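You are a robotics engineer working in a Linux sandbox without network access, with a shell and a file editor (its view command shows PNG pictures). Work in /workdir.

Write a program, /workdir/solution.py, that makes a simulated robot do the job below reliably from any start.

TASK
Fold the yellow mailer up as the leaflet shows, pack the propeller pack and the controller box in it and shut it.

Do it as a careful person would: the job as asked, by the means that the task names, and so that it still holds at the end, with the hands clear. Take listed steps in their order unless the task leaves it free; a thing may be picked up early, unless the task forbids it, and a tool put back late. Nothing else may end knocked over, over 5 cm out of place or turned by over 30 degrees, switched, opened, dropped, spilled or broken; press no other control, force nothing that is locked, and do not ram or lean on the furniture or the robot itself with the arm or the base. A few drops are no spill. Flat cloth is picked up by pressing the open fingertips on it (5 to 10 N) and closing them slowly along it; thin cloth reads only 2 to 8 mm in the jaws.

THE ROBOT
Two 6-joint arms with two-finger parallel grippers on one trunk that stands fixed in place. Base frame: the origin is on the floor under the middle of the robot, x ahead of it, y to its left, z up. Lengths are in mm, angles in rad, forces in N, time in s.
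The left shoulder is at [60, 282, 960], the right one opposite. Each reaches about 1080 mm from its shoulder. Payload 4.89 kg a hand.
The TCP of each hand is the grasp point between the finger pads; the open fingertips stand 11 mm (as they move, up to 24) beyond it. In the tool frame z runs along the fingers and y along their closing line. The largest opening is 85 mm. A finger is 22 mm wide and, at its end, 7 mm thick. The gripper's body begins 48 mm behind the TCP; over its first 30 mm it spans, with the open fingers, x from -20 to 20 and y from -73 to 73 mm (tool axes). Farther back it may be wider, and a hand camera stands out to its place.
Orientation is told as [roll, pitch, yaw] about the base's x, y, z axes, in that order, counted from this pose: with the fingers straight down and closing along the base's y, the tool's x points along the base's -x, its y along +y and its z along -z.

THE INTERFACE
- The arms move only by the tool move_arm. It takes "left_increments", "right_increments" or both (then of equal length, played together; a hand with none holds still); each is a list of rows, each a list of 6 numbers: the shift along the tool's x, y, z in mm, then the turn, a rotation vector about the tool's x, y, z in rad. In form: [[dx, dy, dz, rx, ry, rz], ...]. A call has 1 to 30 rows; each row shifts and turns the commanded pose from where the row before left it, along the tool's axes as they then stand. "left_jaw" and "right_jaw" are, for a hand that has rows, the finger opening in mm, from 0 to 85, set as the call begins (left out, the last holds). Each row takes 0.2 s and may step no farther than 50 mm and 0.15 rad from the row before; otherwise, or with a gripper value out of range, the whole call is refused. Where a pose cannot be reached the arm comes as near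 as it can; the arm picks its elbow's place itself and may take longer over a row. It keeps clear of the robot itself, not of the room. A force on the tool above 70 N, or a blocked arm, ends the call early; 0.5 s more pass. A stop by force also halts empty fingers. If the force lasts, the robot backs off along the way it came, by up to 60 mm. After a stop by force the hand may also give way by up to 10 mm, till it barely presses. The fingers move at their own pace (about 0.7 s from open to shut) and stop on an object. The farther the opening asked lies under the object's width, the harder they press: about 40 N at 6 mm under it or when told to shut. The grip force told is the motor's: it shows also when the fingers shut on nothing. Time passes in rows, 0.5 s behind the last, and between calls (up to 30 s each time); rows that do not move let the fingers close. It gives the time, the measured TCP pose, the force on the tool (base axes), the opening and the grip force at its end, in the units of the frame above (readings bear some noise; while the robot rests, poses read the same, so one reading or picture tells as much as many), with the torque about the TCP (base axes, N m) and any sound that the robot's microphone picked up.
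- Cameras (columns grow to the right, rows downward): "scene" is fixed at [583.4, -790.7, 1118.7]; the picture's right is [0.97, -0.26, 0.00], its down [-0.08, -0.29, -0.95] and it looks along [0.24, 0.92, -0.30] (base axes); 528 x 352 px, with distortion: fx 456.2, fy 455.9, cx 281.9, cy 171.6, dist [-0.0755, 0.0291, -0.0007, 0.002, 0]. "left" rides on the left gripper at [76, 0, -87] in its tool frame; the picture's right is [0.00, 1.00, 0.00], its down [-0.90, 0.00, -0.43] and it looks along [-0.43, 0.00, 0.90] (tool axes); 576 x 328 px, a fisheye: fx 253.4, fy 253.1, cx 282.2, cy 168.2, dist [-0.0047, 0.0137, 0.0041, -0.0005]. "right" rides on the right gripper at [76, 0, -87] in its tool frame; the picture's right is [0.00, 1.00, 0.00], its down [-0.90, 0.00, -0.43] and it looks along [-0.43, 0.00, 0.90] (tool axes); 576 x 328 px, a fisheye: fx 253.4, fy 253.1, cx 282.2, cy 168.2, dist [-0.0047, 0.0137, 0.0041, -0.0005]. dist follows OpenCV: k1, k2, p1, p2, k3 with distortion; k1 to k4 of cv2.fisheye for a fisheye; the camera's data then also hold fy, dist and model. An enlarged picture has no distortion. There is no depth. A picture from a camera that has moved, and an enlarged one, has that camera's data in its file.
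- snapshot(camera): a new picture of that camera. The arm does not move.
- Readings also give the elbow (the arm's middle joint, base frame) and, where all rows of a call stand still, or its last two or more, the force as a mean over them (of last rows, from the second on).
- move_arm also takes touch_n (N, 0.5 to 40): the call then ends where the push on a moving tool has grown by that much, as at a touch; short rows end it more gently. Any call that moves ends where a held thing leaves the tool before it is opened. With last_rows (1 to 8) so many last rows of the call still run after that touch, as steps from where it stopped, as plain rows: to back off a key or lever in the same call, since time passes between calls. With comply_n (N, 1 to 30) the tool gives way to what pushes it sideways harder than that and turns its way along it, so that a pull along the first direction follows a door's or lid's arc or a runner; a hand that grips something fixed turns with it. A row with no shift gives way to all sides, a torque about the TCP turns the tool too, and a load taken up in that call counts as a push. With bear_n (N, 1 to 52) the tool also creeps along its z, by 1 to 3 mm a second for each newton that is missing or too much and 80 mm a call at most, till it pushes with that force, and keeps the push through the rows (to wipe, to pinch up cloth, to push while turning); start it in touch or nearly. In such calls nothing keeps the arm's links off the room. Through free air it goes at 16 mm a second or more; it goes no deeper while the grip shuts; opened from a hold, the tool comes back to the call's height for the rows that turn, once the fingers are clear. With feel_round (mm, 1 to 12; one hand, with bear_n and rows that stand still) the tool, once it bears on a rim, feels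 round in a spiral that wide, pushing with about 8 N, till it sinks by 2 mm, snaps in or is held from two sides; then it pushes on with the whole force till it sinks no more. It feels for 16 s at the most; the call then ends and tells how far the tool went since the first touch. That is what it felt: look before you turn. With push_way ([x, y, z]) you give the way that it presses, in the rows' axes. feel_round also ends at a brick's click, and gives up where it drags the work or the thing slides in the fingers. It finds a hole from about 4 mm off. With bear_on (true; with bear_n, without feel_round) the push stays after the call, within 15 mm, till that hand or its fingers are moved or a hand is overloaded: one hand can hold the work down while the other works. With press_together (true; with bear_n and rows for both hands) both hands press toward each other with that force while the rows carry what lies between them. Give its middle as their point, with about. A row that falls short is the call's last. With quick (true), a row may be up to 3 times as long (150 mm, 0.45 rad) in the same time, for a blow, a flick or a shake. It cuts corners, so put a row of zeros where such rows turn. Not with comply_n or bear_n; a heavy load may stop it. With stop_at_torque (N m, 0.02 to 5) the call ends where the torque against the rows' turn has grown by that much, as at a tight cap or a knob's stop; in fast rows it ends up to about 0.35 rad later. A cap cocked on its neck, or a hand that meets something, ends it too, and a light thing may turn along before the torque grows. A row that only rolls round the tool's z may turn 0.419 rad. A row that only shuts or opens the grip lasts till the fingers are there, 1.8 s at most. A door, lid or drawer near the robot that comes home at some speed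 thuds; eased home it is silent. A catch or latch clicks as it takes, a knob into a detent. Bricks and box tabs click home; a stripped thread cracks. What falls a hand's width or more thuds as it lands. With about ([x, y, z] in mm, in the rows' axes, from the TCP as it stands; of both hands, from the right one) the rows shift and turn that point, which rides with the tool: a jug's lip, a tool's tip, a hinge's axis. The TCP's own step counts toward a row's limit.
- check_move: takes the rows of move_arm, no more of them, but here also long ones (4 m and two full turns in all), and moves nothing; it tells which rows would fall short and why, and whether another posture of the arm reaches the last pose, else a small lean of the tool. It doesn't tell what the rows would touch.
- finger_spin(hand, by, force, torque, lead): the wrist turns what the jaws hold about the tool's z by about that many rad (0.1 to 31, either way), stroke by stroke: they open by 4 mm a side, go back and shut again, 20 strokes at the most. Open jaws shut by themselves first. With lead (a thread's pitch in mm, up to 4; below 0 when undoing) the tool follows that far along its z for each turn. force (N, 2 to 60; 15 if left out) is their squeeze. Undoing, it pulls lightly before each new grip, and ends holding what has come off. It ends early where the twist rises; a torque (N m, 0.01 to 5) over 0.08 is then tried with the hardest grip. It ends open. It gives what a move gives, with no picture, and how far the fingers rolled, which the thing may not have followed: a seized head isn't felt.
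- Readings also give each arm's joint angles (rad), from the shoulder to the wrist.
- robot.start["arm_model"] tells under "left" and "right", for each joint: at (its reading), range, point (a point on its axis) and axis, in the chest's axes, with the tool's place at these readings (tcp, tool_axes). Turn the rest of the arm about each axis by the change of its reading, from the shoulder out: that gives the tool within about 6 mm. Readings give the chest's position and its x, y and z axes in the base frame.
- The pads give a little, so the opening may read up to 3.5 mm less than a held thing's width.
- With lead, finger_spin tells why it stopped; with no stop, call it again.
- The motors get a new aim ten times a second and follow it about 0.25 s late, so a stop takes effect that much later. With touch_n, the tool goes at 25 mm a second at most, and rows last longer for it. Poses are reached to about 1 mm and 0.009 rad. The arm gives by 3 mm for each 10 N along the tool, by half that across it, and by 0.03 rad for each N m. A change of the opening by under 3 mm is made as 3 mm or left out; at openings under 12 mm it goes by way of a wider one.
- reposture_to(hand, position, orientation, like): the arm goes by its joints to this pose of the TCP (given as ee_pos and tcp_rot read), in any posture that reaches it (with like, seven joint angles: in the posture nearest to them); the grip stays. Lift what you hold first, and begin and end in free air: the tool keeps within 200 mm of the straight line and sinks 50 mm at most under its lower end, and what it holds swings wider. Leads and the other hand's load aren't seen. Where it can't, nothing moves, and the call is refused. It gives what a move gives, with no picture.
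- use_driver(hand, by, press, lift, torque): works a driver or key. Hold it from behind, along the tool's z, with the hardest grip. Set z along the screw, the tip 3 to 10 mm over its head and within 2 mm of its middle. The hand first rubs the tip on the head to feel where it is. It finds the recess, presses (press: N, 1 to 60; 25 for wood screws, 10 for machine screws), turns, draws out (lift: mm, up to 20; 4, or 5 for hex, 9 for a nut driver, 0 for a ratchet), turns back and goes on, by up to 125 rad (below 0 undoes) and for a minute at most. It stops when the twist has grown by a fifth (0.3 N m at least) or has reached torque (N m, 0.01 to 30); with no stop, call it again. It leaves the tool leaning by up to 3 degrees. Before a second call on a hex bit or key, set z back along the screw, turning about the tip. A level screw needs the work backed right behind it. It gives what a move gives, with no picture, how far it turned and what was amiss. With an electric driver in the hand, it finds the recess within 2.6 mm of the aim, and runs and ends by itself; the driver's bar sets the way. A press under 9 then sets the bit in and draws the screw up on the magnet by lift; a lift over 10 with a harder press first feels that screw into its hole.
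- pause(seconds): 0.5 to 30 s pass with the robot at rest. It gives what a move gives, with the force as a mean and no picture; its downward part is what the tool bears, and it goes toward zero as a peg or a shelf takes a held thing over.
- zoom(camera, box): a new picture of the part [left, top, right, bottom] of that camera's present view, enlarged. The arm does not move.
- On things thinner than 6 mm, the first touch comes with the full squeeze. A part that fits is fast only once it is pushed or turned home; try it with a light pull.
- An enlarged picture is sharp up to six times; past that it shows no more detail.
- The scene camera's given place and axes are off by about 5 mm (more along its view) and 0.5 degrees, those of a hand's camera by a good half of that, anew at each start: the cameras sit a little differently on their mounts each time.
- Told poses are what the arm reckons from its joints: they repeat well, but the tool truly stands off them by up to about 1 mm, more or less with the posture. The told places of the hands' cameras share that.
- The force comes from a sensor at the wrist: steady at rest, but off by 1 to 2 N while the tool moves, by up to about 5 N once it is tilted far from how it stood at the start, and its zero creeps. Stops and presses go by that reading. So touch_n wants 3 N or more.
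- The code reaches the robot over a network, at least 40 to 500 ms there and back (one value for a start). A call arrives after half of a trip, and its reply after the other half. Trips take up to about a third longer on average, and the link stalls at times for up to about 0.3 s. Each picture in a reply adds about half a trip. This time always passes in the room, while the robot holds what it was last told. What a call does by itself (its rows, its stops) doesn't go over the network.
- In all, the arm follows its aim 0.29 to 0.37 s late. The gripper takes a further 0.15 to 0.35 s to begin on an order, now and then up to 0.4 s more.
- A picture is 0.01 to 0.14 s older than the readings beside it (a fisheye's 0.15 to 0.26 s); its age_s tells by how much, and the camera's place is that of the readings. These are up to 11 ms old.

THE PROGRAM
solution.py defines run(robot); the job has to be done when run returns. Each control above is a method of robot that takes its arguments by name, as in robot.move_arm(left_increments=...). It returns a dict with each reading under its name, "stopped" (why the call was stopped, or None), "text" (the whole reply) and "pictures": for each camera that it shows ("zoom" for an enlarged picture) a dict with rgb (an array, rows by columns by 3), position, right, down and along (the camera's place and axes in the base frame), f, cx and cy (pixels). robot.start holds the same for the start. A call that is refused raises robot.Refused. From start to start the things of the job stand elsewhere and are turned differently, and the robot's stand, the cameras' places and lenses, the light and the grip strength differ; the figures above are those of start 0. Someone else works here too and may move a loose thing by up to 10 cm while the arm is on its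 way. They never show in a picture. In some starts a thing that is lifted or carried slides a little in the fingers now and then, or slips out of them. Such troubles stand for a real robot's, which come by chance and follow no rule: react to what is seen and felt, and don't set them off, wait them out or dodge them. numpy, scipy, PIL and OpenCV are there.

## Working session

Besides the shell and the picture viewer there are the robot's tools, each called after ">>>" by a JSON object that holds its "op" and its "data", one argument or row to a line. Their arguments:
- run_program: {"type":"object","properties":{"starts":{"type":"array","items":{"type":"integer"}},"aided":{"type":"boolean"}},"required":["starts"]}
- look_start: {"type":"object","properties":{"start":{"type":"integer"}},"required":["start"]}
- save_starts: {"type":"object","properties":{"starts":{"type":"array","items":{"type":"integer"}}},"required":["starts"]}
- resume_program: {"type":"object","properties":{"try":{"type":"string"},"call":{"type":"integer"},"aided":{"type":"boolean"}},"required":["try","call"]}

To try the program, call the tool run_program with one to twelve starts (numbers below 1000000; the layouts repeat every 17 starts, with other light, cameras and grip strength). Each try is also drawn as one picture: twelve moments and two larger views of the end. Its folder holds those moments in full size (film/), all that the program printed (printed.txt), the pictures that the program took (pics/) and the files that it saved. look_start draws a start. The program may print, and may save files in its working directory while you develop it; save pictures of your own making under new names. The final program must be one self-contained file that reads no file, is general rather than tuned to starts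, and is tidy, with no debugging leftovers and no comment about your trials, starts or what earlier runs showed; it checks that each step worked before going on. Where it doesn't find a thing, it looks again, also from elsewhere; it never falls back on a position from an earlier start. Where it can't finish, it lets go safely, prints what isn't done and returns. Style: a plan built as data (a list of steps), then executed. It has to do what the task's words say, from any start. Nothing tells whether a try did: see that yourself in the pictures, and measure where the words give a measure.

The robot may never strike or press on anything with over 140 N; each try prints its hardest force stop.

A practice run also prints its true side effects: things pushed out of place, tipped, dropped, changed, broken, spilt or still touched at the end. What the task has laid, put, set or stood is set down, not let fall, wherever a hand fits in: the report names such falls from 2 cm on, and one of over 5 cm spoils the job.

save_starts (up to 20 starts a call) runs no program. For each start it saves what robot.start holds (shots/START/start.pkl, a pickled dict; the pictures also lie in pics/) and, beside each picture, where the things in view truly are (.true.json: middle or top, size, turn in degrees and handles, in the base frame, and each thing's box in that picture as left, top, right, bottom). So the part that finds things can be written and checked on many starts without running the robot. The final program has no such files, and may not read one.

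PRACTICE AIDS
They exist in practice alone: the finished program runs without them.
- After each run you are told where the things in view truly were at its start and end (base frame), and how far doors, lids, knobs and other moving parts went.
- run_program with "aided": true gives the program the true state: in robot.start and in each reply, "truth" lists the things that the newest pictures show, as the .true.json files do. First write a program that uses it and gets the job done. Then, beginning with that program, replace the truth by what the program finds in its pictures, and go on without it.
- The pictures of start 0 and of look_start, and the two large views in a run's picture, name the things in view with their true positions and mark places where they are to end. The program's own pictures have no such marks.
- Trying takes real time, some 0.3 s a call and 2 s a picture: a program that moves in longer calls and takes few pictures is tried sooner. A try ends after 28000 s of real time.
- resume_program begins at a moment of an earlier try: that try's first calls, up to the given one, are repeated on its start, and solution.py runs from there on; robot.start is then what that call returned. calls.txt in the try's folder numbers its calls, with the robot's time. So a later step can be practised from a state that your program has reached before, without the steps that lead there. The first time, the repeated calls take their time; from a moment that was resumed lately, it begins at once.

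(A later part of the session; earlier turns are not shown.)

View /tmp/m.png

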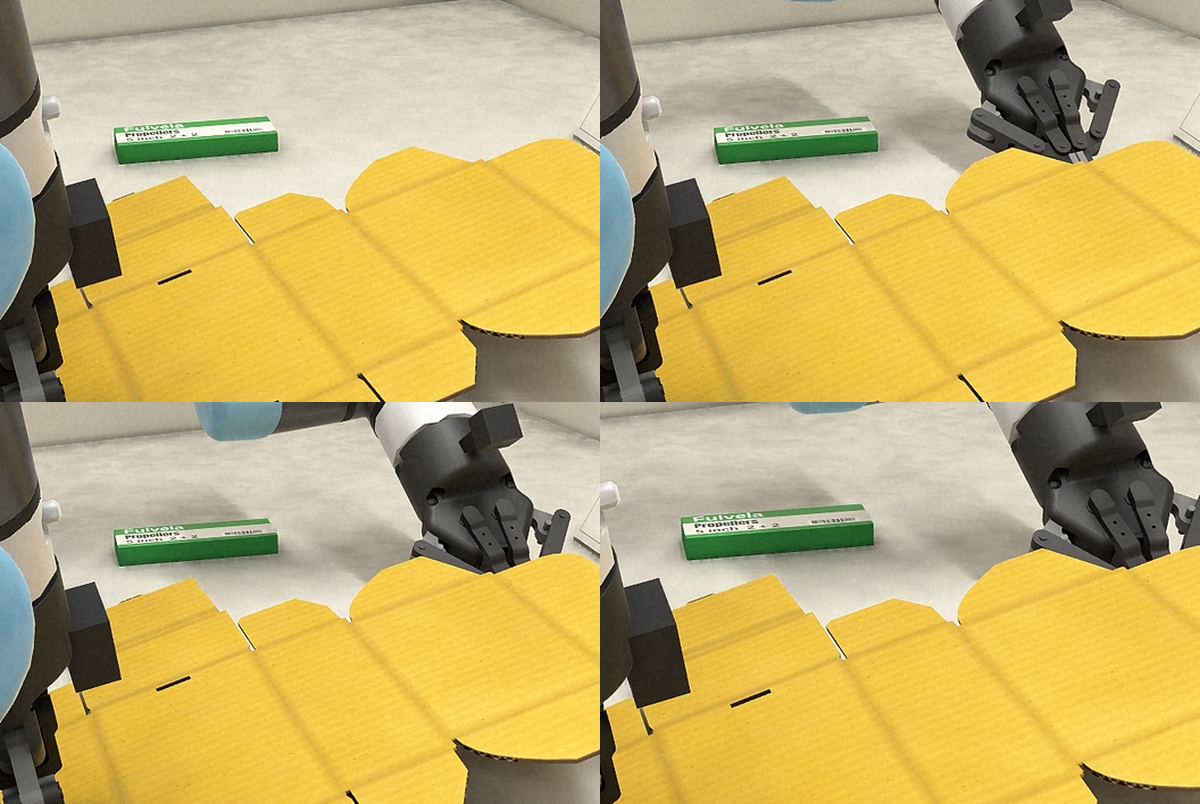

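```bash
cd /workdir && wc -l src/*.py && cat src/e_job.py
```

```text
   94 src/a_head.py
  104 src/b_arms.py
   68 src/c_shapes.py
  214 src/d_eyes.py
  626 src/e_job.py
 1106 total


# ---------------------------------------------------------------- the job

MIDDLE = -10.0      # the y at which the mailer is folded: there both wrists have room at its sides
# Pairs of hand poses (tip and axes in ROOM) from which the table is searched.
OUTLOOKS = [
    {-1: ((-300, 600, 400), lean(0, -3)), 1: ((200, 600, 400), lean(0, -3))},
    {-1: ((-330, 760, 350), lean(-12, 0, camera=(-1, 0))), 1: ((260, 760, 350), lean(12, 0, camera=(1, 0)))},
    {-1: ((-170, 680, 300), lean(-8, -8)), 1: ((110, 680, 300), lean(8, -8))},
    {-1: ((-420, 780, 300), lean(0, -12)), 1: ((330, 780, 300), lean(0, -12))},
    {-1: ((-230, 820, 300), lean(0, -12)), 1: ((110, 820, 300), lean(0, -12))},
]


class Job:
    def __init__(self, robot):
        self.robot, self.arms = robot, Arms(robot)
        self.mounts = {side: np.zeros(6) for side in HAND}      # how each camera sits off its told place
        self.edge = self.bare = None                            # the table's near edge and a plan of its bare parts
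        self.box, self.folds = None, {}                         # the mailer's frame and the angles of its creases
        self.items = {}                                         # the items' frames
        self.holding = set()                                    # the hands that grip the mailer
        self.loads = {}                                         # for a hand that carries an item: it and the grasp
        self.attempt = 0                                        # how often the present step has failed

    # ------------------------------------------------------------ moving about

    def at(self, tip, axes, jaw=0):
        return self.box.pose(tip, axes, jaw)

    def risen(self, side, height):
        """The hand's pose straight above where it is, with its tip at least so high over the table."""
        return self.arms.shifted(side, max(0, TABLE + height - self.arms.tip(side)[2]) * Z)

    def hover(self, side, tip, axes, jaw=0, height=130):
        """Rise, cross over at a safe height and come down to tip."""
        over = self.at((tip[0], tip[1], max(height, tip[2])), axes, jaw)
        self.arms.go(side, self.risen(side, height), over, self.at(tip, axes, jaw), jaw=jaw)

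    def aside(self, side):
        """Take a free hand out of the other's way."""
        self.hover(side, (side * 250, -30, 150), lean(side * 20, 0, camera=(side, 0)), height=150)

    def press(self, side, u, v, axes, height, jaw=0, force=35):
        """Hold the card down with the fingertips."""
        level = CARD + lowest(axes)
        self.hover(side, (u, v, level + 6), axes, jaw, height)
        self.arms.go(side, self.at((u, v, level - force / STIFFNESS), axes, jaw), step=4, rest=1)
        require(self.arms.read(side, "force")[2] > force / 3, "there is no card to hold down")

    def hold(self, side):
        """Grip the front wall with this hand alone and bear down on it."""
        arms, axes = self.arms, lean(side * 25, 0, camera=(side, 0))
        if side in self.holding:
            return
        self.release(-side)
        self.aside(-side)
        z, jaw = (47, 22) if self.folds.get(f"{HAND[side]} outer wall", 0) > 45 else (34, 30)
        self.hover(side, (side * 200, -53, 110), axes, jaw, height=110)
        arms.go(side, self.at((side * 50, -53, 100), axes, jaw), self.at((side * 50, -53, 75), axes, jaw))
        arms.go(side, self.at((side * 32, -52, z), axes, jaw), step=15)
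        self.holding.add(side)
        arms.go(side, jaw=0, rest=4)
        arms.go(side, arms.shifted(side, -5 * Z), step=3, rest=1)
        require(1.5 < arms.read(side, "grip_width") < 8, "the fingers missed the front wall")

    def release(self, *sides):
        """Let go of the mailer and draw the fingers back."""
        arms, sides = self.arms, self.holding.intersection(sides)
        if sides:
            arms.move({side: [arms.shifted(side, 4.5 * Z)] for side in sides})
            arms.move({side: [] for side in sides}, {side: 24 for side in sides}, rest=3)
            arms.move({side: [arms.shifted(side, -70 * arms.aim[side][1][:, 2])] for side in sides})
            self.holding -= sides

    def withdraw(self):
        """Set down what is carried, let go of the mailer and lift both hands clear."""
        arms = self.arms
        self.release(*HAND)
        for side in list(self.loads):
            self.unload(side)
        arms.move({side: [(arms.measured(side)[0] + 2 * Z, arms.aim[side][1])] for side in HAND}, rest=1)
        arms.move({side: [arms.shifted(side, -40 * arms.aim[side][1][:, 2])] for side in HAND})
        arms.move({side: [self.risen(side, 270)] for side in HAND})
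        arms.move({side: [*arms.unwound(side), ROOM.pose(*pose)] for side, pose in OUTLOOKS[0].items()})

    # ------------------------------------------------------------ looking

    def view(self, side):
        return View(self.robot.snapshot(camera=HAND[side])["pictures"][HAND[side]], self.mounts[side])

    def views_from(self, poses):
        self.arms.move({side: [self.risen(side, 260), ROOM.pose(*pose)] for side, pose in poses.items()},
                       {side: 0 for side in poses}, rest=3)
        return [self.view(side) for side in poses]

    def search(self, what, find, views=(), least=1):
        """What find makes of some views, or else of new ones from more and more outlooks; and those views."""
        found = find(views) if views else None
        if found is None:
            views = []
            for count, poses in enumerate(OUTLOOKS, 1):
                views += self.views_from(poses)
                found = find(views) if count >= least else None
                if found is not None:
                    break
        require(found is not None, f"the {what} is not to be seen")
        return found, views

    def survey(self):
        """Find the flat blank, the table's edge and the items, and learn how the cameras sit."""
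        frame, views = self.search("blank", find_blank, least=3)
        self.box, self.bare = calibrate(views, frame), plan_of(views, "white") > 0.5
        self.edge, _ = self.search("table's edge", find_edge, views)
        for item in (CONTROLLER, PROPELLERS):
            self.items[item], _ = self.search(item.name, lambda views: find_item(views, item), views)

    def inspect(self, side, wanted=()):
        """Look at the mailer with a free hand and note its place and folds, above all those wanted in some range."""
        expected = {name: np.mean(wanted[name]) for name in wanted}
        for shift in (0, 40):
            views = []
            for v, axes in ((0, lean(side * 18, 0, camera=(side, 0))), (-50, lean(side * 15, -10))):
                tip = side * (120 + shift), v - shift, 270 + shift
                self.arms.go(side, self.risen(side, 260), self.at(tip, axes), jaw=0, rest=3)
                views.append(self.view(side))
            found = follow_mailer(views, self.box, {**self.folds, **expected}, list(expected))
            if found:
                self.box, self.folds = found
                return views
        raise Failed("the mailer does not look as it should")

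    def amiss(self, wanted, slack=0):
        """Which folds, as last seen, are outside their wanted ranges by more than the slack."""
        angles = {name: self.folds.get(name, 0) for name in wanted}
        return ", ".join(f"the {name} stands at {angles[name]:.0f} degrees"
                         for name, (low, high) in wanted.items() if not low - slack <= angles[name] <= high + slack)

    # ------------------------------------------------------------ carrying the items

    def side_of(self, item):
        return -1 if self.items[item].origin[1] > MIDDLE + 40 else 1

    def pick(self, side, item):
        """Take an item across its width, from the side of the shoulder, and lift it a little."""
        arms, width = self.arms, item.size[1]
        arms.go(side, *arms.unwound(side))
        for _ in range(5):
            frame = self.items[item].facing(SHOULDER[side])
            toward = frame.local(SHOULDER[side])[:2]
            tilt = unit(toward) * np.clip((np.linalg.norm(toward) - 850) / 4, 0, 25)
            axes = lean(tilt[0], np.clip(tilt[1], -7, 7), camera=(-1, 0))
            height = max(45, min(110, arms.tip(side)[2] - TABLE))
            arms.go(side, *[frame.pose((0, 0, z), axes, width) for z in (height, 45)], jaw=85, rest=3)
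            self.items[item], _ = self.search(item.name, lambda views: find_item(views, item), [self.view(side)])
            seen = self.items[item]
            if np.linalg.norm(seen.origin - frame.origin) < 8 and abs(wrap(seen.yaw - frame.yaw, 180)) < 8:
                break
        else:
            raise Failed(f"the {item.name} does not stay where it is seen")
        frame = seen.like(frame)
        self.grasp(side, item, frame, axes, level=0, spare=22)
        self.carry(side, (frame, 25))
        return frame

    def grasp(self, side, item, frame, axes, level, spare):
        """Come down round an item, with so much to spare between the fingers, and take hold of it."""
        arms, width = self.arms, item.size[1]
        arms.go(side, *[frame.pose((0, 0, level + z), axes, width) for z in (30, 12)], jaw=width + spare, step=10, rest=1)
        require(arms.read(side, "force")[2] < 6, f"the fingers do not get round the {item.name}")
        arms.go(side, frame.pose((0, 0, level + 6), axes, width), rest=1)
        self.loads[side] = item, axes
        arms.go(side, jaw=width - 3, rest=4)

    def carry(self, side, *way, **options):
        """Take the item in this hand through frames, each with the level of its bottom."""
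        item, axes = self.loads[side]
        width = item.size[1]
        self.arms.go(side, *[frame.pose((0, 0, 6 + level), axes, width) for frame, level in way], **options)
        self.items[item] = way[-1][0]
        require(width - 2 < self.arms.read(side, "grip_width") < width + 4, f"the {item.name} is not in the fingers")

    def set_down(self, side, frame, level):
        """Lower the carried item until it rests at this level, and let go of it."""
        arms, (item, _) = self.arms, self.loads[side]
        self.carry(side, (frame, level + 12), step=12, rest=1)
        require(arms.read(side, "force")[2] < 8, f"the {item.name} does not go down")
        self.carry(side, (frame, level - 0.5), step=4, rest=2)
        arms.go(side, jaw=item.size[1] + 7, rest=3)
        del self.loads[side]
        arms.go(side, self.risen(side, 110), step=25, rest=3)

    def unload(self, side):
        """Put back on the table, beside the mailer, what a hand may still carry."""
        arms, (item, _) = self.arms, self.loads[side]
        frame = self.items[item]
        if arms.read(side, "grip_width") > item.size[1] - 2:
            arms.move({side: [self.risen(side, 85)]})
            arms.move({side: [arms.shifted(side, (frame.origin - arms.tip(side)) * (1, 1, 0))]})
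            arms.move({side: [arms.shifted(side, (TABLE + 6 - arms.tip(side)[2]) * Z)]}, step=10, touch_n=6)
        arms.move({side: []}, {side: item.size[1] + 12}, rest=3)
        del self.loads[side]

    # ------------------------------------------------------------ making ready

    def next_stage(self, box):
        """Where one stroke takes the blank on its way to lie with its front wall over the table's edge."""
        turn = wrap(ROOM.yaw - box.yaw)
        step = np.clip(turn, -37, 37)
        return Frame(self.edge + 70 + min(abs(turn - step), 70), MIDDLE, box.yaw + step)

    def working_room(self):
        """A plan of where the blank will pass and the hands will work low over the table."""
        faces, box = [], self.box
        for _ in range(6):
            stage = self.next_stage(box)
            for part in span(0, 1, 0.125):
                faces += mailer_faces(box.moved(*(stage.origin - box.origin)[:2] * part, (stage.yaw - box.yaw) * part), {})
            box = stage
        faces.append(box.world([(u, v, 0) for u, v in symmetric((280, -120), (280, 120))]))
        return ndimage.distance_transform_edt(~covered(faces)) * 2 < 20

    def park(self, item):
        """If an item lies in the way or far off, move it to a bare place beside the working room."""
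        side, busy = self.side_of(item), self.working_room()
        frame, (length, width, _) = self.items[item], item.size
        place = covered(item_faces(frame, item))
        if not (busy & place).any() and np.linalg.norm(frame.local(SHOULDER[side])[:2]) < 860:
            return
        bare = self.bare | ndimage.binary_dilation(place, iterations=8)
        free = ndimage.minimum_filter(bare, (1, 24)) & ~busy & (PLAN_X[:, None] > self.edge + 30)
        spots = np.argwhere(ndimage.minimum_filter(free, (length // 2 + 12, width // 2 + 24)))
        spots = np.column_stack([PLAN_X[spots[:, 0]], PLAN_Y[spots[:, 1]]])
        spots = spots[(np.linalg.norm(spots - SHOULDER[side][:2], axis=1) < 855) & (side * (MIDDLE - spots[:, 1]) > 260)]
        if len(spots):
            goal = Frame(*min(spots, key=lambda spot: np.linalg.norm(spot - (self.edge + 200, MIDDLE - side * 370))), 0)
            self.pick(side, item)
            self.carry(side, (goal, 25), step=30)
            self.set_down(side, goal, 0)

    def align(self):
        """Slide the blank, stroke by stroke under both hands' fingertips, to the table's edge."""
        arms = self.arms
        for _ in range(10):
            box, stage = self.box, self.next_stage(self.box)
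            turn, shift = stage.yaw - box.yaw, stage.origin - box.origin
            if abs(turn) < 3 and abs(shift[0]) < 5 and abs(shift[1]) < 12:
                return
            turn, shift = 1.35 * turn, shift + np.clip(0.15 * shift, -8, 8)
            parts = span(0, 1, 1 / (3 + abs(turn) / 4 + np.linalg.norm(shift) / 8))
            frames = [Frame(*(box.origin + shift * part)[:2], ROOM.yaw + turn * (part - 0.5)) for part in parts]
            ways = {side: [frame.pose((side * 100, 0, 1), lean(side * 12, -12)) for frame in frames] for side in HAND}
            arms.together({side: [self.risen(side, 110), *[(way[0][0] + z * Z, way[0][1]) for z in (110, 12)]]
                           for side, way in ways.items()}, {side: 0 for side in HAND})
            arms.together({side: way[:1] for side, way in ways.items()}, step=4)
            arms.together(ways, rest=1)
            self.box, _ = self.search("blank", find_blank, self.views_from(OUTLOOKS[2]))
        raise Failed("the blank does not follow the hands")

    # ------------------------------------------------------------ folding the tray
    # A crease keeps a little over half of its deepest bend, so each one is bent far past square.

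    def back_wall(self):
        """Tip the blank over the table's edge, get a finger under the lid, and swing lid and back wall over.

        The lid meets the hand that holds the floor down and is bent back by it, out of the way of later steps.
< truncated lines 275-328 >
...20), jaw=0)
        self.arms.go(side, *map(arc, span(-70, 164, 9)), rest=10)
        self.arms.go(side, *map(arc, span(164, 60, 15)), off(60, 50, 90))

    def ears(self, side):
        self.hold(-side)
        self.aside(side)
        for end in (1, -1):
            self.ear(side, end)

    def square_back(self, side):
        """Push the back wall upright again, which has given way while its ears were bent."""
        def at(u, v, z):
            return self.at((side * u, v, z), lean(side * 58, 0, camera=(side, 0)))

        self.hold(-side)
        self.aside(side)
        self.arms.go(side, at(180, 85, 90), at(110, 85, 36), at(72, 85, 36))
        self.arms.go(side, at(72, 61 - 2 * self.attempt, 36), step=5, rest=3)
        self.arms.go(side, at(72, 80, 36), at(180, 80, 80))

    def side_wall(self, side):
        """Raise a side wall, roll it over the ears and pinch it shut; the hand goes on holding it."""
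        arms = self.arms
        self.hold(-side)
        self.aside(side)
        place, axes = arms.aim[-side]

        def tilt(angle):
            foot, turn = self.box.world((-side * 90, 0, 0)), rot(-side * self.box.axes[:, 1], angle)
            return foot + turn @ (place + 4 * Z - foot), turn @ axes

        def rise(angle):
            radius = np.interp(angle, (30, 70), (114, 99))
            out, up = radius * cos(angle) + 9 * sin(angle), radius * sin(angle) - 9 * cos(angle)
            return self.at((side * (88.3 + out), 0, 1.5 + up), lean(side * np.interp(angle, (30, 90), (45, 25))))

        def roll(angle, jaw=0):
            radius = 36 + jaw / 10
            out, up = radius * cos(angle) + 8 * sin(angle) + jaw / 2, radius * sin(angle) - 3 * cos(angle)
            return self.at((side * (88.3 + out), 0, 64.5 + up), lean(side * np.interp(angle, (105, 150), (25, 5))), jaw)

        self.hover(side, (side * 242, 0, 16), lean(side * 45), height=90)
        arms.go(-side, *map(tilt, span(0, 13, 2)))
        arms.go(side, rise(11))
        arms.go(-side, *map(tilt, span(13, 0, 2)), (place, axes))
        arms.go(side, *map(rise, span(11, 90, 6)), *map(roll, span(96, 152, 6)))
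        self.holding.add(side)
        for jaw in (21, 42, 62):
            arms.go(side, roll(152, jaw), jaw=jaw, step=6, rest=2)
        arms.go(side, self.at((side * 80, 0, 60), lean(side * 3), 62), self.at((side * 76, 0, 42), lean(), 62), step=6)
        for jaw, z in ((42, 38), (42, 20), (32, 18), (24, 18), (18, 18), (13, 18)):
            arms.nudge(side, self.at((side * (91.5 - jaw / 2), 0, z), lean(), jaw), jaw, step=4, rest=2)
        arms.nudge(side, self.at((side * 85, 25, 30), lean(0, -40), 13), 13, step=5, turn=4)
        for jaw, z in ((0, 30), (0, 22), (13, 10), (0, 16)):
            arms.nudge(side, self.at((side * 85, 25, z), lean(0, -40)), jaw, step=4, rest=4)
        require(7.5 < arms.read(side, "grip_width") < 12, f"the {HAND[side]} wall is not three layers thick")
        self.release(-side)

    def seat(self, side):
        """Press a side wall's top down, so that its tab snaps into the floor."""
        arms, axes = self.arms, lean(side * 5)
        self.release(*HAND)
        self.aside(-side)
        self.hover(side, (side * 84, 0, 76), axes, height=100)
        arms.go(side, self.at((side * 84, 0, 58), axes), step=3, rest=4)
        height = arms.tip(side)[2] - TABLE
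        self.hover(side, (side * 180, -30, 130), axes)
        require(62 < height < 68.5, f"the {HAND[side]} wall is {height:.0f} mm high")

    # ------------------------------------------------------------ packing

    def lid_back(self):
        """How far the open lid leans back from upright."""
        return 90 - self.folds["back wall"] - self.folds["lid"]

    @staticmethod
    def on_lid(back, u, along, ahead=0):
        """A point of the lid when it leans back by so much from upright."""
        return vec(0, 52, 64.3) + rot(X, -back) @ (u, -ahead, along)

    def open_lid(self):
        """Bend the lid back, so that a hand has room in the tray."""
        arms, axes = self.arms, lean(25, -25)

        def arc(back):
            return self.at(self.on_lid(back, 20, 85, 1.5 + lowest(axes, rot(X, -back) @ Y)), axes)

        self.hold(-1)
        self.aside(1)
        arms.go(1, arc(-20), *map(arc, span(-20, 42, 6)), jaw=0)
        arms.wait(4)
        arms.go(1, *map(arc, span(42, -5, 12)), self.at((60, -10, 180), axes))

    def berth(self, side, item, u=0):
        """The frame in which this hand lays an item in the mailer, or holds it so far to the side of that."""
        return self.box.slid((u, item.v, 0), item.turn).facing(self.box.world((side * 1000, -1000, 0)))

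    def fetch(self, side, item):
        """Bring an item from the table to over the mailer; gives the frame in which it is to go down."""
        self.aside(side)
        taken, beside = self.pick(side, item), self.berth(side, item, side * 250)
        self.carry(side, (Frame(*taken.origin[:2], 0), 25), (beside, 25), step=30)
        self.inspect(-side)
        self.aside(-side)
        self.carry(side, (beside, 75), rest=3)
        seen = find_item([self.view(side)], item, 75, near=beside)
        require(seen is not None, f"the {item.name} hangs askew in the fingers")
        slid = beside.local(seen.origin)[0]
        require(abs(slid) < item.size[0] / 3, f"the {item.name} has slid in the fingers")
        goal = self.berth(side, item).slid(-slid * X)
        self.carry(side, (goal, 75), step=30)
        self.items[item] = beside
        return goal

    def pack(self, item):
        """Lay an item in the middle of the mailer, clear of where the wings and the tuck flap will go."""
        arms, side = self.arms, self.side_of(item)
        views = self.inspect(-side)
        for _ in range(4):
            goal, lying = self.berth(side, item), find_item(views, item, item.level, near=self.box)
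            if lying is None or (np.abs(self.box.local(lying.origin)[:2]) > (70, 40)).any():
                goal = self.fetch(side, item)
            elif (np.abs(goal.local(np.vstack(item_faces(lying, item)))[:, :2]) < np.add(item.size[:2], item.play) / 2).all():
                return
            else:
                lying, axes = lying.like(goal), lean(camera=(-1, 0))
                self.aside(-side)
                self.aside(side)
                arms.go(side, lying.pose((0, 0, 110), axes), jaw=item.size[1] + 12)
                self.grasp(side, item, lying, axes, item.level, spare=12)
                self.carry(side, (lying, item.level + 12))
            self.set_down(side, goal, item.level)
            views = [self.view(side)]
            self.aside(side)
            views += self.inspect(side)
        raise Failed(f"the {item.name} does not lie right in the mailer")

    # ------------------------------------------------------------ shutting

    def tuck_flap(self):
        """Pinch the tuck flap and turn it forward, then push it on round with one finger."""
        arms = self.arms
        self.hold(-1)
        self.aside(1)
        back = self.lid_back()
        crease = self.on_lid(back, 25, 99.7)

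        def grip(angle, jaw=3):
            turn = rot(X, angle)
            return self.at(crease + 32 * turn[:, 2], turn @ lean(camera=(1, 0)), jaw)

        def push(angle):
            turn, tilt = rot(X, angle), rot(X, np.interp(angle, (70, 135), (70, 40)))
            return self.at(crease + turn @ (0, 1.5, 38) - 30 * tilt[:, 1], tilt @ lean(camera=(1, 0)), 60)

        first = np.clip(self.folds.get("tuck flap", 0) - back, 15, 70)
        place, axes = grip(first)
        arms.go(1, *[(place + self.box.axes @ (u, 10, 0), axes) for u in (220, 0)], jaw=80)
        arms.nudge(1, grip(first), 0, rest=5)
        require(1.5 < arms.read(1, "grip_width") < 8, "the fingers missed the tuck flap")
        arms.go(1, *map(grip, span(first, 70, 5)))
        arms.go(1, jaw=60, rest=4)
        arms.nudge(1, push(70), 60, step=10)
        arms.go(1, *map(push, span(70, 150, 6)), rest=8)
        arms.go(1, *map(push, span(150, 70, 14)))
        arms.go(1, arms.shifted(1, -70 * arms.aim[1][1][:, 2]))

    def wing(self, side):
        """Sweep a wing of the lid forward and round, then pinch it against the lid."""
        arms = self.arms
        self.hold(-side)
        self.aside(side)
        back = self.lid_back()
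        axes = rot(X, -back) @ lean(side * 55, 0, camera=(side, 0))

        def at(out, ahead, along, jaw=50):
            return self.at(self.on_lid(back, side * (83.3 + out), along, ahead - jaw / 2), axes, jaw)

        def arc(angle):
            radius, along = np.interp(angle, (70, 110), (44, 32)), np.interp(angle, (70, 110), (42, 52))
            ahead = radius * sin(angle) - 1.5 * cos(angle) - np.interp(angle, (80, 100), (7, 0))
            return at(radius * cos(angle) + 1.5 * sin(angle), ahead, along)

        arms.go(side, at(90, -24, 60), at(44, -24, 42), jaw=50)
        arms.go(side, *map(arc, span(0, 140, 8)), step=10)
        arms.nudge(side, at(-30, 10.5, 52, 12), 12, rest=12)
        arms.go(side, jaw=50, rest=3)
        arms.nudge(side, at(-10, 30, 52), 50, step=10)
        arms.go(side, at(40, 30, 70), at(100, 30, 110))

    def shut(self):
        """Bring the lid down with one hand while the other steers the tuck flap in behind the front wall."""
        arms, front = self.arms, lean(20, -45, camera=(0, 1))
        self.release(*HAND)
        self.aside(-1)
        self.aside(1)
        start = self.lid_back()
        halfway = min(start, -30)

        def behind(back, gap=0):
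            axes, normal = lean(np.interp(back, (-60, 10), (-22, -38)), 8), rot(X, -back) @ Y
            tip = self.on_lid(back, 0, np.interp(back, (-60, -30), (72, 86)))
            return self.at(tip + (1.5 + lowest(axes, normal) + gap) * normal, axes)

        def before(back, bend):
            turn, along = rot(X, bend - back), np.interp(back, (-72, -52), (19, 35))
            return self.at(self.on_lid(back, 0, 99.7) + turn @ (0, 1.5 + lowest(front, turn[:, 1]), along), front)

        place, axes = behind(start, 20)
        arms.go(-1, (place + self.box.axes @ (-150, 10, 10), axes), (place, axes), jaw=0)
        if start > halfway:     # the lid's crease is stiff at first, and the mailer has to be held against it
            self.hover(1, (20, -52, 72), front, height=110)
            arms.go(1, self.at((20, -52, 57), front), step=4, rest=1)
            arms.go(-1, *map(behind, span(start, -46, 4)), step=8, rest=10)
            arms.go(-1, *map(behind, span(-46, halfway, 4)))
            arms.go(1, *[self.at(tip, front) for tip in ((20, -52, 67), (10, -62, 76), (0, -95, 95))])
        if start > -60:         # the flap is not behind the front wall yet
            arms.go(-1, behind(halfway), step=8)
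            arms.go(1, self.at((0, -90, 165), front), before(halfway, 50))
            arms.go(1, *[before(halfway, bend) for bend in span(50, 110, 8)], step=8)
            backs = span(halfway, -72, 2)
            bends = np.interp(backs, (-72, -60, -45, -30), (110, 118, 118, 110))
            arms.together({-1: list(map(behind, backs)), 1: list(map(before, backs, bends))})
            arms.go(1, self.at((0, -110, 110), front), self.at((150, -110, 150), front))
        arms.go(-1, *map(behind, span(-72, -100, 2)), step=8, rest=4)
        self.aside(-1)


# ---------------------------------------------------------------- the plan

# After a step's action, the hand named as its eye looks whether these folds lie in their ranges.
Step = namedtuple("Step", "what action arguments eye folds", defaults=((), None, {}))
LEFT, RIGHT = -1, 1


def ears_in(side):
    return {f"{HAND[side]} {end} ear": (65, 112) for end in ("back", "front")}


def wall_rolled(side):
    return {f"{HAND[side]} outer wall": (80, 100), f"{HAND[side]} wall top": (40, 140), f"{HAND[side]} inner wall": (40, 140)}


MAKING_READY = [
    Step("find the blank and the items", Job.survey),
    Step("move the controller box out of the way", Job.park, (CONTROLLER,)),
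    Step("move the propeller pack out of the way", Job.park, (PROPELLERS,)),
    Step("slide the blank to the table's edge", Job.align),
]
PLAN = 2 * MAKING_READY + [         # the second round sees to whatever has been shifted in the first
    Step("raise the back wall", Job.back_wall, (), LEFT, {"back wall": (85, 97), "lid": (-32, -8)}),
    Step("raise the front wall", Job.front_wall, (), LEFT, {"front wall": (78, 100)}),
    Step("fold in the left ears", Job.ears, (LEFT,), LEFT, ears_in(LEFT)),
    Step("fold in the right ears", Job.ears, (RIGHT,), RIGHT, ears_in(RIGHT)),
    Step("square the back wall", Job.square_back, (RIGHT,), RIGHT, {"back wall": (85, 99)}),
    Step("roll the right wall over its ears", Job.side_wall, (RIGHT,), LEFT, wall_rolled(RIGHT)),
    Step("roll the left wall over its ears", Job.side_wall, (LEFT,), RIGHT, wall_rolled(LEFT)),
    Step("open the lid wide", Job.open_lid, (), RIGHT, {"lid": (-32, -11)}),
    Step("press the left wall home", Job.seat, (LEFT,), LEFT),
    Step("press the right wall home", Job.seat, (RIGHT,)),
    Step("pack the controller box", Job.pack, (CONTROLLER,)),
    Step("pack the propeller pack", Job.pack, (PROPELLERS,)),
    Step("fold the tuck flap", Job.tuck_flap, (), RIGHT, {"tuck flap": (65, 110)}),
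    Step("fold the right wing", Job.wing, (RIGHT,), RIGHT, {"right wing": (70, 106)}),
    Step("fold the left wing", Job.wing, (LEFT,), LEFT, {"left wing": (70, 106)}),
    Step("shut the lid", Job.shut, (), RIGHT, {"lid": (83, 99), "tuck flap": (75, 105)}),
]
ATTEMPTS = 4
SLACK = 2           # a crease that has been worked again may stay so much more outside its range each time


def attempt(job, step):
    """Do a step, unless its folds are right already, and check it; after a failure, first see how things stand."""
    if job.attempt and not (job.folds or step.folds):
        job.survey()
    elif job.attempt:
        job.inspect(step.eye or RIGHT, step.folds)
    if step.folds and not job.amiss(step.folds):
        return
    step.action(job, *step.arguments)
    if step.eye:
        job.inspect(step.eye, step.folds)
        trouble = job.amiss(step.folds, SLACK * job.attempt)
        require(not trouble, trouble)


def execute(job, plan):
    """Work through a plan, with a few attempts at each step; gives the steps that are not done."""
    for number, step in enumerate(plan):
        for job.attempt in range(ATTEMPTS):
            try:
                attempt(job, step)
                break
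            except (Failed, job.robot.Refused) as trouble:
                print(f"Trouble with '{step.what}': {trouble}")
                job.withdraw()
        else:
            return plan[number:]
    job.withdraw()
    return []


def run(robot):
    left = execute(Job(robot), PLAN)
    print("Not done: " + "; ".join(step.what for step in left) if left else "The mailer is packed and shut.")
```

```bash
cd /workdir && cat src/a_head.py src/b_arms.py
```

```text
"""Fold a roll-end mailer, pack two small boxes in it and shut it, with two hands.

The mailer's frame has its origin on the table under the middle of its floor,
u to the right, v toward the lid and z up.  Lengths are in mm, angles in degrees.
"""
from collections import namedtuple

import cv2
import numpy as np
from scipy import ndimage
from scipy.spatial.transform import Rotation

X, Y, Z = np.eye(3)
TABLE = 750.0
CARD = 3.0                          # the card's thickness
HAND = {-1: "left", 1: "right"}     # a side of the mailer and the hand that works there
SHOULDER = {-1: (60, 282, 960), 1: (60, -282, 960)}
STIFFNESS = 2.4                     # N for each mm that a hand is sent into something


class Failed(Exception):
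    """A step could not be done."""


def require(holds, trouble):
    if not holds:
        raise Failed(trouble)


def vec(*parts):
    return np.array(parts, float)


def unit(a):
    return a / np.linalg.norm(a)


def sin(a):
    return np.sin(np.radians(a))


def cos(a):
    return np.cos(np.radians(a))


def rot(axis, angle):
    return Rotation.from_rotvec(unit(np.asarray(axis, float)) * np.radians(angle)).as_matrix()


def wrap(angle, period=360):
    return (angle + period / 2) % period - period / 2


def span(first, last, step):
    """Evenly spaced values from first to last, no farther apart than step."""
    return np.linspace(first, last, int(np.ceil(abs(last - first) / step)) + 1)


class Frame:
    """A place and a turn on the table."""

    def __init__(self, x, y, yaw):
        self.origin, self.yaw, self.axes = vec(x, y, TABLE), yaw, rot(Z, yaw)

    def moved(self, x, y, yaw):
        return Frame(self.origin[0] + x, self.origin[1] + y, self.yaw + yaw)

    def slid(self, shift, turn=0):
        """This frame shifted along its own axes, and turned."""
        return Frame(*self.world(shift)[:2], self.yaw + turn)

    def world(self, points):
        return self.origin + np.asarray(points, float) @ self.axes.T

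    def local(self, points):
        return (np.asarray(points, float) - self.origin) @ self.axes

    def facing(self, point):
        """This frame or its half turn, whichever has the point behind it."""
        return self.moved(0, 0, 180 if self.local(point)[0] > 0 else 0)

    def like(self, other):
        """This frame or its half turn, whichever is turned more like the other."""
        return Frame(*self.origin[:2], other.yaw + wrap(self.yaw - other.yaw, 180))

    def pose(self, tip, axes, jaw=0):
        """The TCP pose that puts the point between the fingertips at tip."""
        axes = self.axes @ axes
        return self.world(tip) - finger_length(jaw) * axes[:, 2], axes


ROOM = Frame(0, 0, -90)             # the axes of a mailer whose lid points away from the robot


# ---------------------------------------------------------------- the hands

def finger_length(jaw):
    """How far the fingertips stand beyond the TCP at this opening."""
    return np.sqrt(57.1 ** 2 - (jaw / 2 - 5.4) ** 2) - 33.0


def lean(to_u=0, to_v=0, camera=(0, -1)):
    """Tool axes for fingers that point down from a wrist leaning so far toward u and v."""
    z = -unit(vec(np.tan(np.radians(to_u)), np.tan(np.radians(to_v)), 1))
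    x = vec(*camera, 0)
    x = unit(x - z * (x @ z))
    return np.column_stack([x, np.cross(z, x), z])


def lowest(axes, normal=Z):
    """How far the foremost corner of shut fingertips stands out toward a face with this normal."""
    return 11 * abs(normal @ axes[:, 0]) + 7 * abs(normal @ axes[:, 1])


def between(start, way, step, turn):
    """The poses along a list of poses, no farther apart than step and turn."""
    poses = []
    for end in way:
        shift = end[0] - start[0]
        spin = Rotation.from_matrix(start[1].T @ end[1]).as_rotvec()
        n = int(max(1, np.ceil(np.linalg.norm(shift) / step), np.ceil(np.degrees(np.linalg.norm(spin)) / turn)))
        poses += [(start[0] + shift * i / n, start[1] @ Rotation.from_rotvec(spin * i / n).as_matrix())
                  for i in range(1, n + 1)]
        start = end
    return poses


class Arms:
    """Moves the hands through lists of poses, and keeps track of the commanded ones."""

    def __init__(self, robot):
        self.robot, self.reading = robot, robot.start
        self.aim = {side: self.measured(side) for side in HAND}
        self.jaw = {side: self.read(side, "grip_width") for side in HAND}

    def read(self, side, name):
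        return self.reading[f"{HAND[side]}_{name}"]

    def measured(self, side):
        axes = Rotation.from_euler("xyz", self.read(side, "tcp_rot")).as_matrix() @ np.diag([-1.0, 1, -1])
        return vec(*self.read(side, "ee_pos")), axes

    def tip(self, side):
        place, axes = self.measured(side)
        return place + finger_length(self.jaw[side]) * axes[:, 2]

    def rows(self, side, poses):
        rows, (place, axes) = [], self.aim[side]
        for new_place, new_axes in poses:
            spin = Rotation.from_matrix(axes.T @ new_axes).as_rotvec()
            rows.append([float(x) for x in (*(axes.T @ (new_place - place)), *spin)])
            place, axes = new_place, new_axes
        return rows

    def move(self, ways, jaws=None, step=40, turn=8, rest=0, **options):
        """Play the hands' ways together; tells why the move was stopped, if it was."""
        paths = {side: between(self.aim[side], way, step, turn) or [self.aim[side]] for side, way in ways.items()}
        count = max(map(len, paths.values())) + rest
        for side, jaw in (jaws or {}).items():
            self.jaw[side] = options[HAND[side] + "_jaw"] = float(jaw)
        for first in range(0, count, 30):
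            parts = {side: (path + path[-1:] * count)[first:min(first + 30, count)] for side, path in paths.items()}
            rows = {HAND[side] + "_increments": self.rows(side, part) for side, part in parts.items()}
            self.reading = self.robot.move_arm(**rows, **options)
            stopped = self.reading["stopped"] or ("out of reach" in self.reading["text"] and "out of reach")
            if stopped:
                self.aim = {side: self.measured(side) for side in HAND}
                return stopped
            self.aim.update({side: part[-1] for side, part in parts.items()})
        return None

    def together(self, ways, jaws=None, **options):
        """Move the hands; being stopped on the way is a failure."""
        stopped = self.move(ways, jaws, **options)
        require(not stopped, stopped)

    def go(self, side, *way, jaw=None, **options):
        self.together({side: way}, None if jaw is None else {side: jaw}, **options)

    def nudge(self, side, pose, jaw, **options):
        """A short move of fingers that work on yielding card, which may seem to slip from them."""
        goal = {-side: [self.aim[-side]], side: [pose]}
        stopped = self.move({side: [pose]}, {side: jaw}, **options)
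        for _ in range(3):
            if stopped and "left the tool" in stopped:
                stopped = self.move(goal, {side: jaw}, **options)
        require(not stopped, stopped)

    def unwound(self, side):
        """A way that rolls the hand in place, back to the middle of its wrist's range."""
        (place, axes), roll = self.aim[side], np.degrees(self.read(side, "joint angles")[-1])
        return [(place, axes @ rot(Z, -side * roll * part)) for part in (0.5, 1)]

    def shifted(self, side, shift):
        return self.aim[side][0] + shift, self.aim[side][1]

    def wait(self, seconds):
        self.reading = self.robot.pause(seconds=seconds)
```

```bash
cd /workdir && sed -n 268,335p src/e_job.py; cat src/c_shapes.py
```

```text
        """
        arms, tipper = self.arms, lean(15, -10)

        def arc(angle):
            u, radius = np.interp(angle, (10, 80, 112), (-54, -48, -20)), np.interp(angle, (80, 112), (190, 50))
            axes = lean(np.interp(angle, (10, 45, 100), (-56, -50, -25)),
                        np.interp(angle, (35, 95), (-5, 32)), camera=(1, 0))
            return self.at((u, 51.5 + radius * cos(angle), 1.5 + radius * sin(angle)), axes)

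        flat, peak = self.folds.get("back wall", 0) < 45, 158 + self.attempt
        if flat:
            self.align()
            self.hover(1, (30, -102, 12), tipper, height=90)
            arms.go(1, self.at((30, -102, -6 - self.attempt), tipper), step=2, rest=1)
            place, axes = arc(4)
            arms.go(-1, *[(place + self.box.axes @ (-70, 0, z), axes) for z in (120, 2)], arc(4), jaw=0)
            arms.go(1, self.at((30, -102, 10), tipper), step=2)
        way_out = [self.at(tip, lean(-35, 26, camera=(1, 0))) for tip in ((-30, 72, 45), (-45, 106, 40), (-190, 106, 50))]
        way_out.append(self.at((-230, -40, 100), lean(-20, -20)))
        way_in = [*map(arc, span(4, 80, 7)), *map(arc, span(84, 116, 4))] if flat else way_out[::-1]
        self.press(1, 0, -30, lean(0, -32), height=40, jaw=85)
        arms.go(-1, *way_in, *map(arc, span(120, peak, 4)))
        arms.wait(10)
        arms.go(-1, *map(arc, span(peak, 120, 7)), *way_out)
        arms.go(1, self.risen(1, 25), step=10)

    def front_wall(self):
        """Lift the front wall from below, where it stands out over the table's edge."""
        arms, axes = self.arms, lean(-20, -40)

        def arc(angle):
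            radius = 54 if angle < 32 else 50
            return self.at((-45, -51.5, 1.5) + rot(X, -angle) @ (0, -radius, -9), axes)

        self.aside(-1)
        self.press(1, 30, 22, lean(15, -8), height=60)
        self.hover(-1, (-45, -135, -22), axes, height=60)
        arms.go(-1, self.at((-45, -108, -22), axes), *map(arc, span(-10, 30, 8)), *map(arc, span(35, 160, 6)), step=10)
        arms.wait(10)
        arms.go(-1, *map(arc, span(150, 70, 15)), self.at((-45, -110, 110), axes), self.at((-180, -80, 150), axes))

    def ear(self, side, end):
        """Sweep in the ear at this side of the back (1) or front (-1) wall."""
        def arc(angle):
            radius = np.interp(angle, (-70, -40), (48, 35))
            out, back = radius * cos(angle) + 10 * sin(angle), 10 * cos(angle) - radius * sin(angle)
            axes = lean(side * 48, -end * np.interp(angle, (35, 105), (0, 30)), camera=(side, 0))
            return self.at((side * (85 + out), end * (52.5 + back), 15), axes)

        def off(angle, out, up):
            place, axes = arc(angle)
            return place + self.box.axes @ (side * out, 0, up), axes

        self.arms.go(side, off(-70, 80, 90), off(-70, 70, 20), jaw=0)
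        self.arms.go(side, *map(arc, span(-70, 164, 9)), rest=10)
        self.arms.go(side, *map(arc, span(164, 60, 15)), off(60, 50, 90))

    def ears(self, side):
        self.hold(-side)
        self.aside(side)
        for end in (1, -1):
            self.ear(side, end)

    def square_back(self, side):
        """Push the back wall upright again, which has given way while its ears were bent."""
        def at(u, v, z):
            return self.at((side * u, v, z), lean(side * 58, 0, camera=(side, 0)))



# ---------------------------------------------------------------- the things

def symmetric(*half):
    return [*half, *[(-u, v) for u, v in reversed(half)]]


def blank_panels():
    """For each panel: the one it hangs on, its way out from their crease, and its flat outline."""
    panels = {
        "floor": (None, (0, 0), symmetric((88.3, -51.5), (88.3, 51.5))),
        "front wall": ("floor", (0, -1), symmetric((85, -51.5), (85, -113))),
        "back wall": ("floor", (0, 1), symmetric((85, 51.5), (85, 114.3))),
        "lid": ("back wall", (0, 1), symmetric((77.3, 114.3), (77.3, 214))),
        "tuck flap": ("lid", (0, 1), symmetric((75, 214), (72.5, 253), (67, 265), (56, 270))),
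    }
    ear = [(85, 55), (130.5, 55), (130.5, 96), (109, 111), (85, 111)]
    for side, name in HAND.items():
        for part, parent, outline in (
                ("front ear", "front wall", [(u, -v) for u, v in ear]),
                ("back ear", "back wall", ear),
                ("outer wall", "floor", [(88.3, -51.5), (151.2, -51.5), (151.2, 51.5), (88.3, 51.5)]),
                ("wall top", f"{name} outer wall", [(151.2, -50), (158.2, -50), (158.2, 50), (151.2, 50)]),
                ("inner wall", f"{name} wall top", [(158.2, -48), (216.5, -45), (216.5, 45), (158.2, 48)]),
                ("wing", "lid", [(77.3, 117), (96, 123), (116, 139), (130, 162), (130, 188), (77.3, 207)])):
            panels[f"{name} {part}"] = parent, (side, 0), [(side * u, v) for u, v in outline]
    return panels


PANELS = blank_panels()
# In the mailer an item lies at its level, v and turn, and may take up its play more than its own length and width.
Item = namedtuple("Item", "name colour size level v turn play")
CONTROLLER = Item("controller box", "blue", (70, 52, 18), CARD, 2, 90, (18, 30))
PROPELLERS = Item("propeller pack", "green", (132, 46, 17), CARD + 18, -7, 0, (13, 24))
LABEL = (-0.41, 0.16)       # across an item's top, in widths from its middle: a white label between coloured bands


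def ring(corners):
    """An outline with points along its edges, which a fisheye bends."""
    corners = np.asarray(corners, float)
    return np.vstack([corners[i - 1] + np.outer(np.arange(4) / 4, corner - corners[i - 1])
                      for i, corner in enumerate(corners)])


def mailer_faces(frame, folds):
    """The outlines in the room of the mailer's panels, with its creases at these angles."""
    poses, faces = {None: (frame.world((0, 0, CARD / 2)), frame.axes)}, []
    for name, (parent, way, outline) in PANELS.items():
        origin, axes = poses[parent]
        flat, way = np.pad(ring(outline), ((0, 0), (0, 1))), vec(*way, 0)
        if folds.get(name):
            crease, turn = way * min(flat @ way), rot(np.cross(way, Z), folds[name])
            origin, axes = origin + axes @ (crease - turn @ crease), axes @ turn
        poses[name] = origin, axes
        faces += [origin + (flat + offset * Z) @ axes.T for offset in (-CARD / 2, 0, CARD / 2)]
    return faces


def item_faces(frame, item, level=0):
    """The outlines in the room of an item's sides, top and label, when its bottom is at this level."""
    length, width, height = item.size
    corners = [(u * length / 2, v * width / 2) for u, v in ((1, 1), (-1, 1), (-1, -1), (1, -1))]
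    sides = [[(*corners[i - 1], 0), (*corner, 0), (*corner, height), (*corners[i - 1], height)]
             for i, corner in enumerate(corners)]
    top = [(u, v, height) for u, v in corners]
    label = [(u, LABEL[int(v > 0)] * width, height) for u, v in corners]
    return [frame.world(ring(face) + level * Z) for face in (*sides, top, label)]
```

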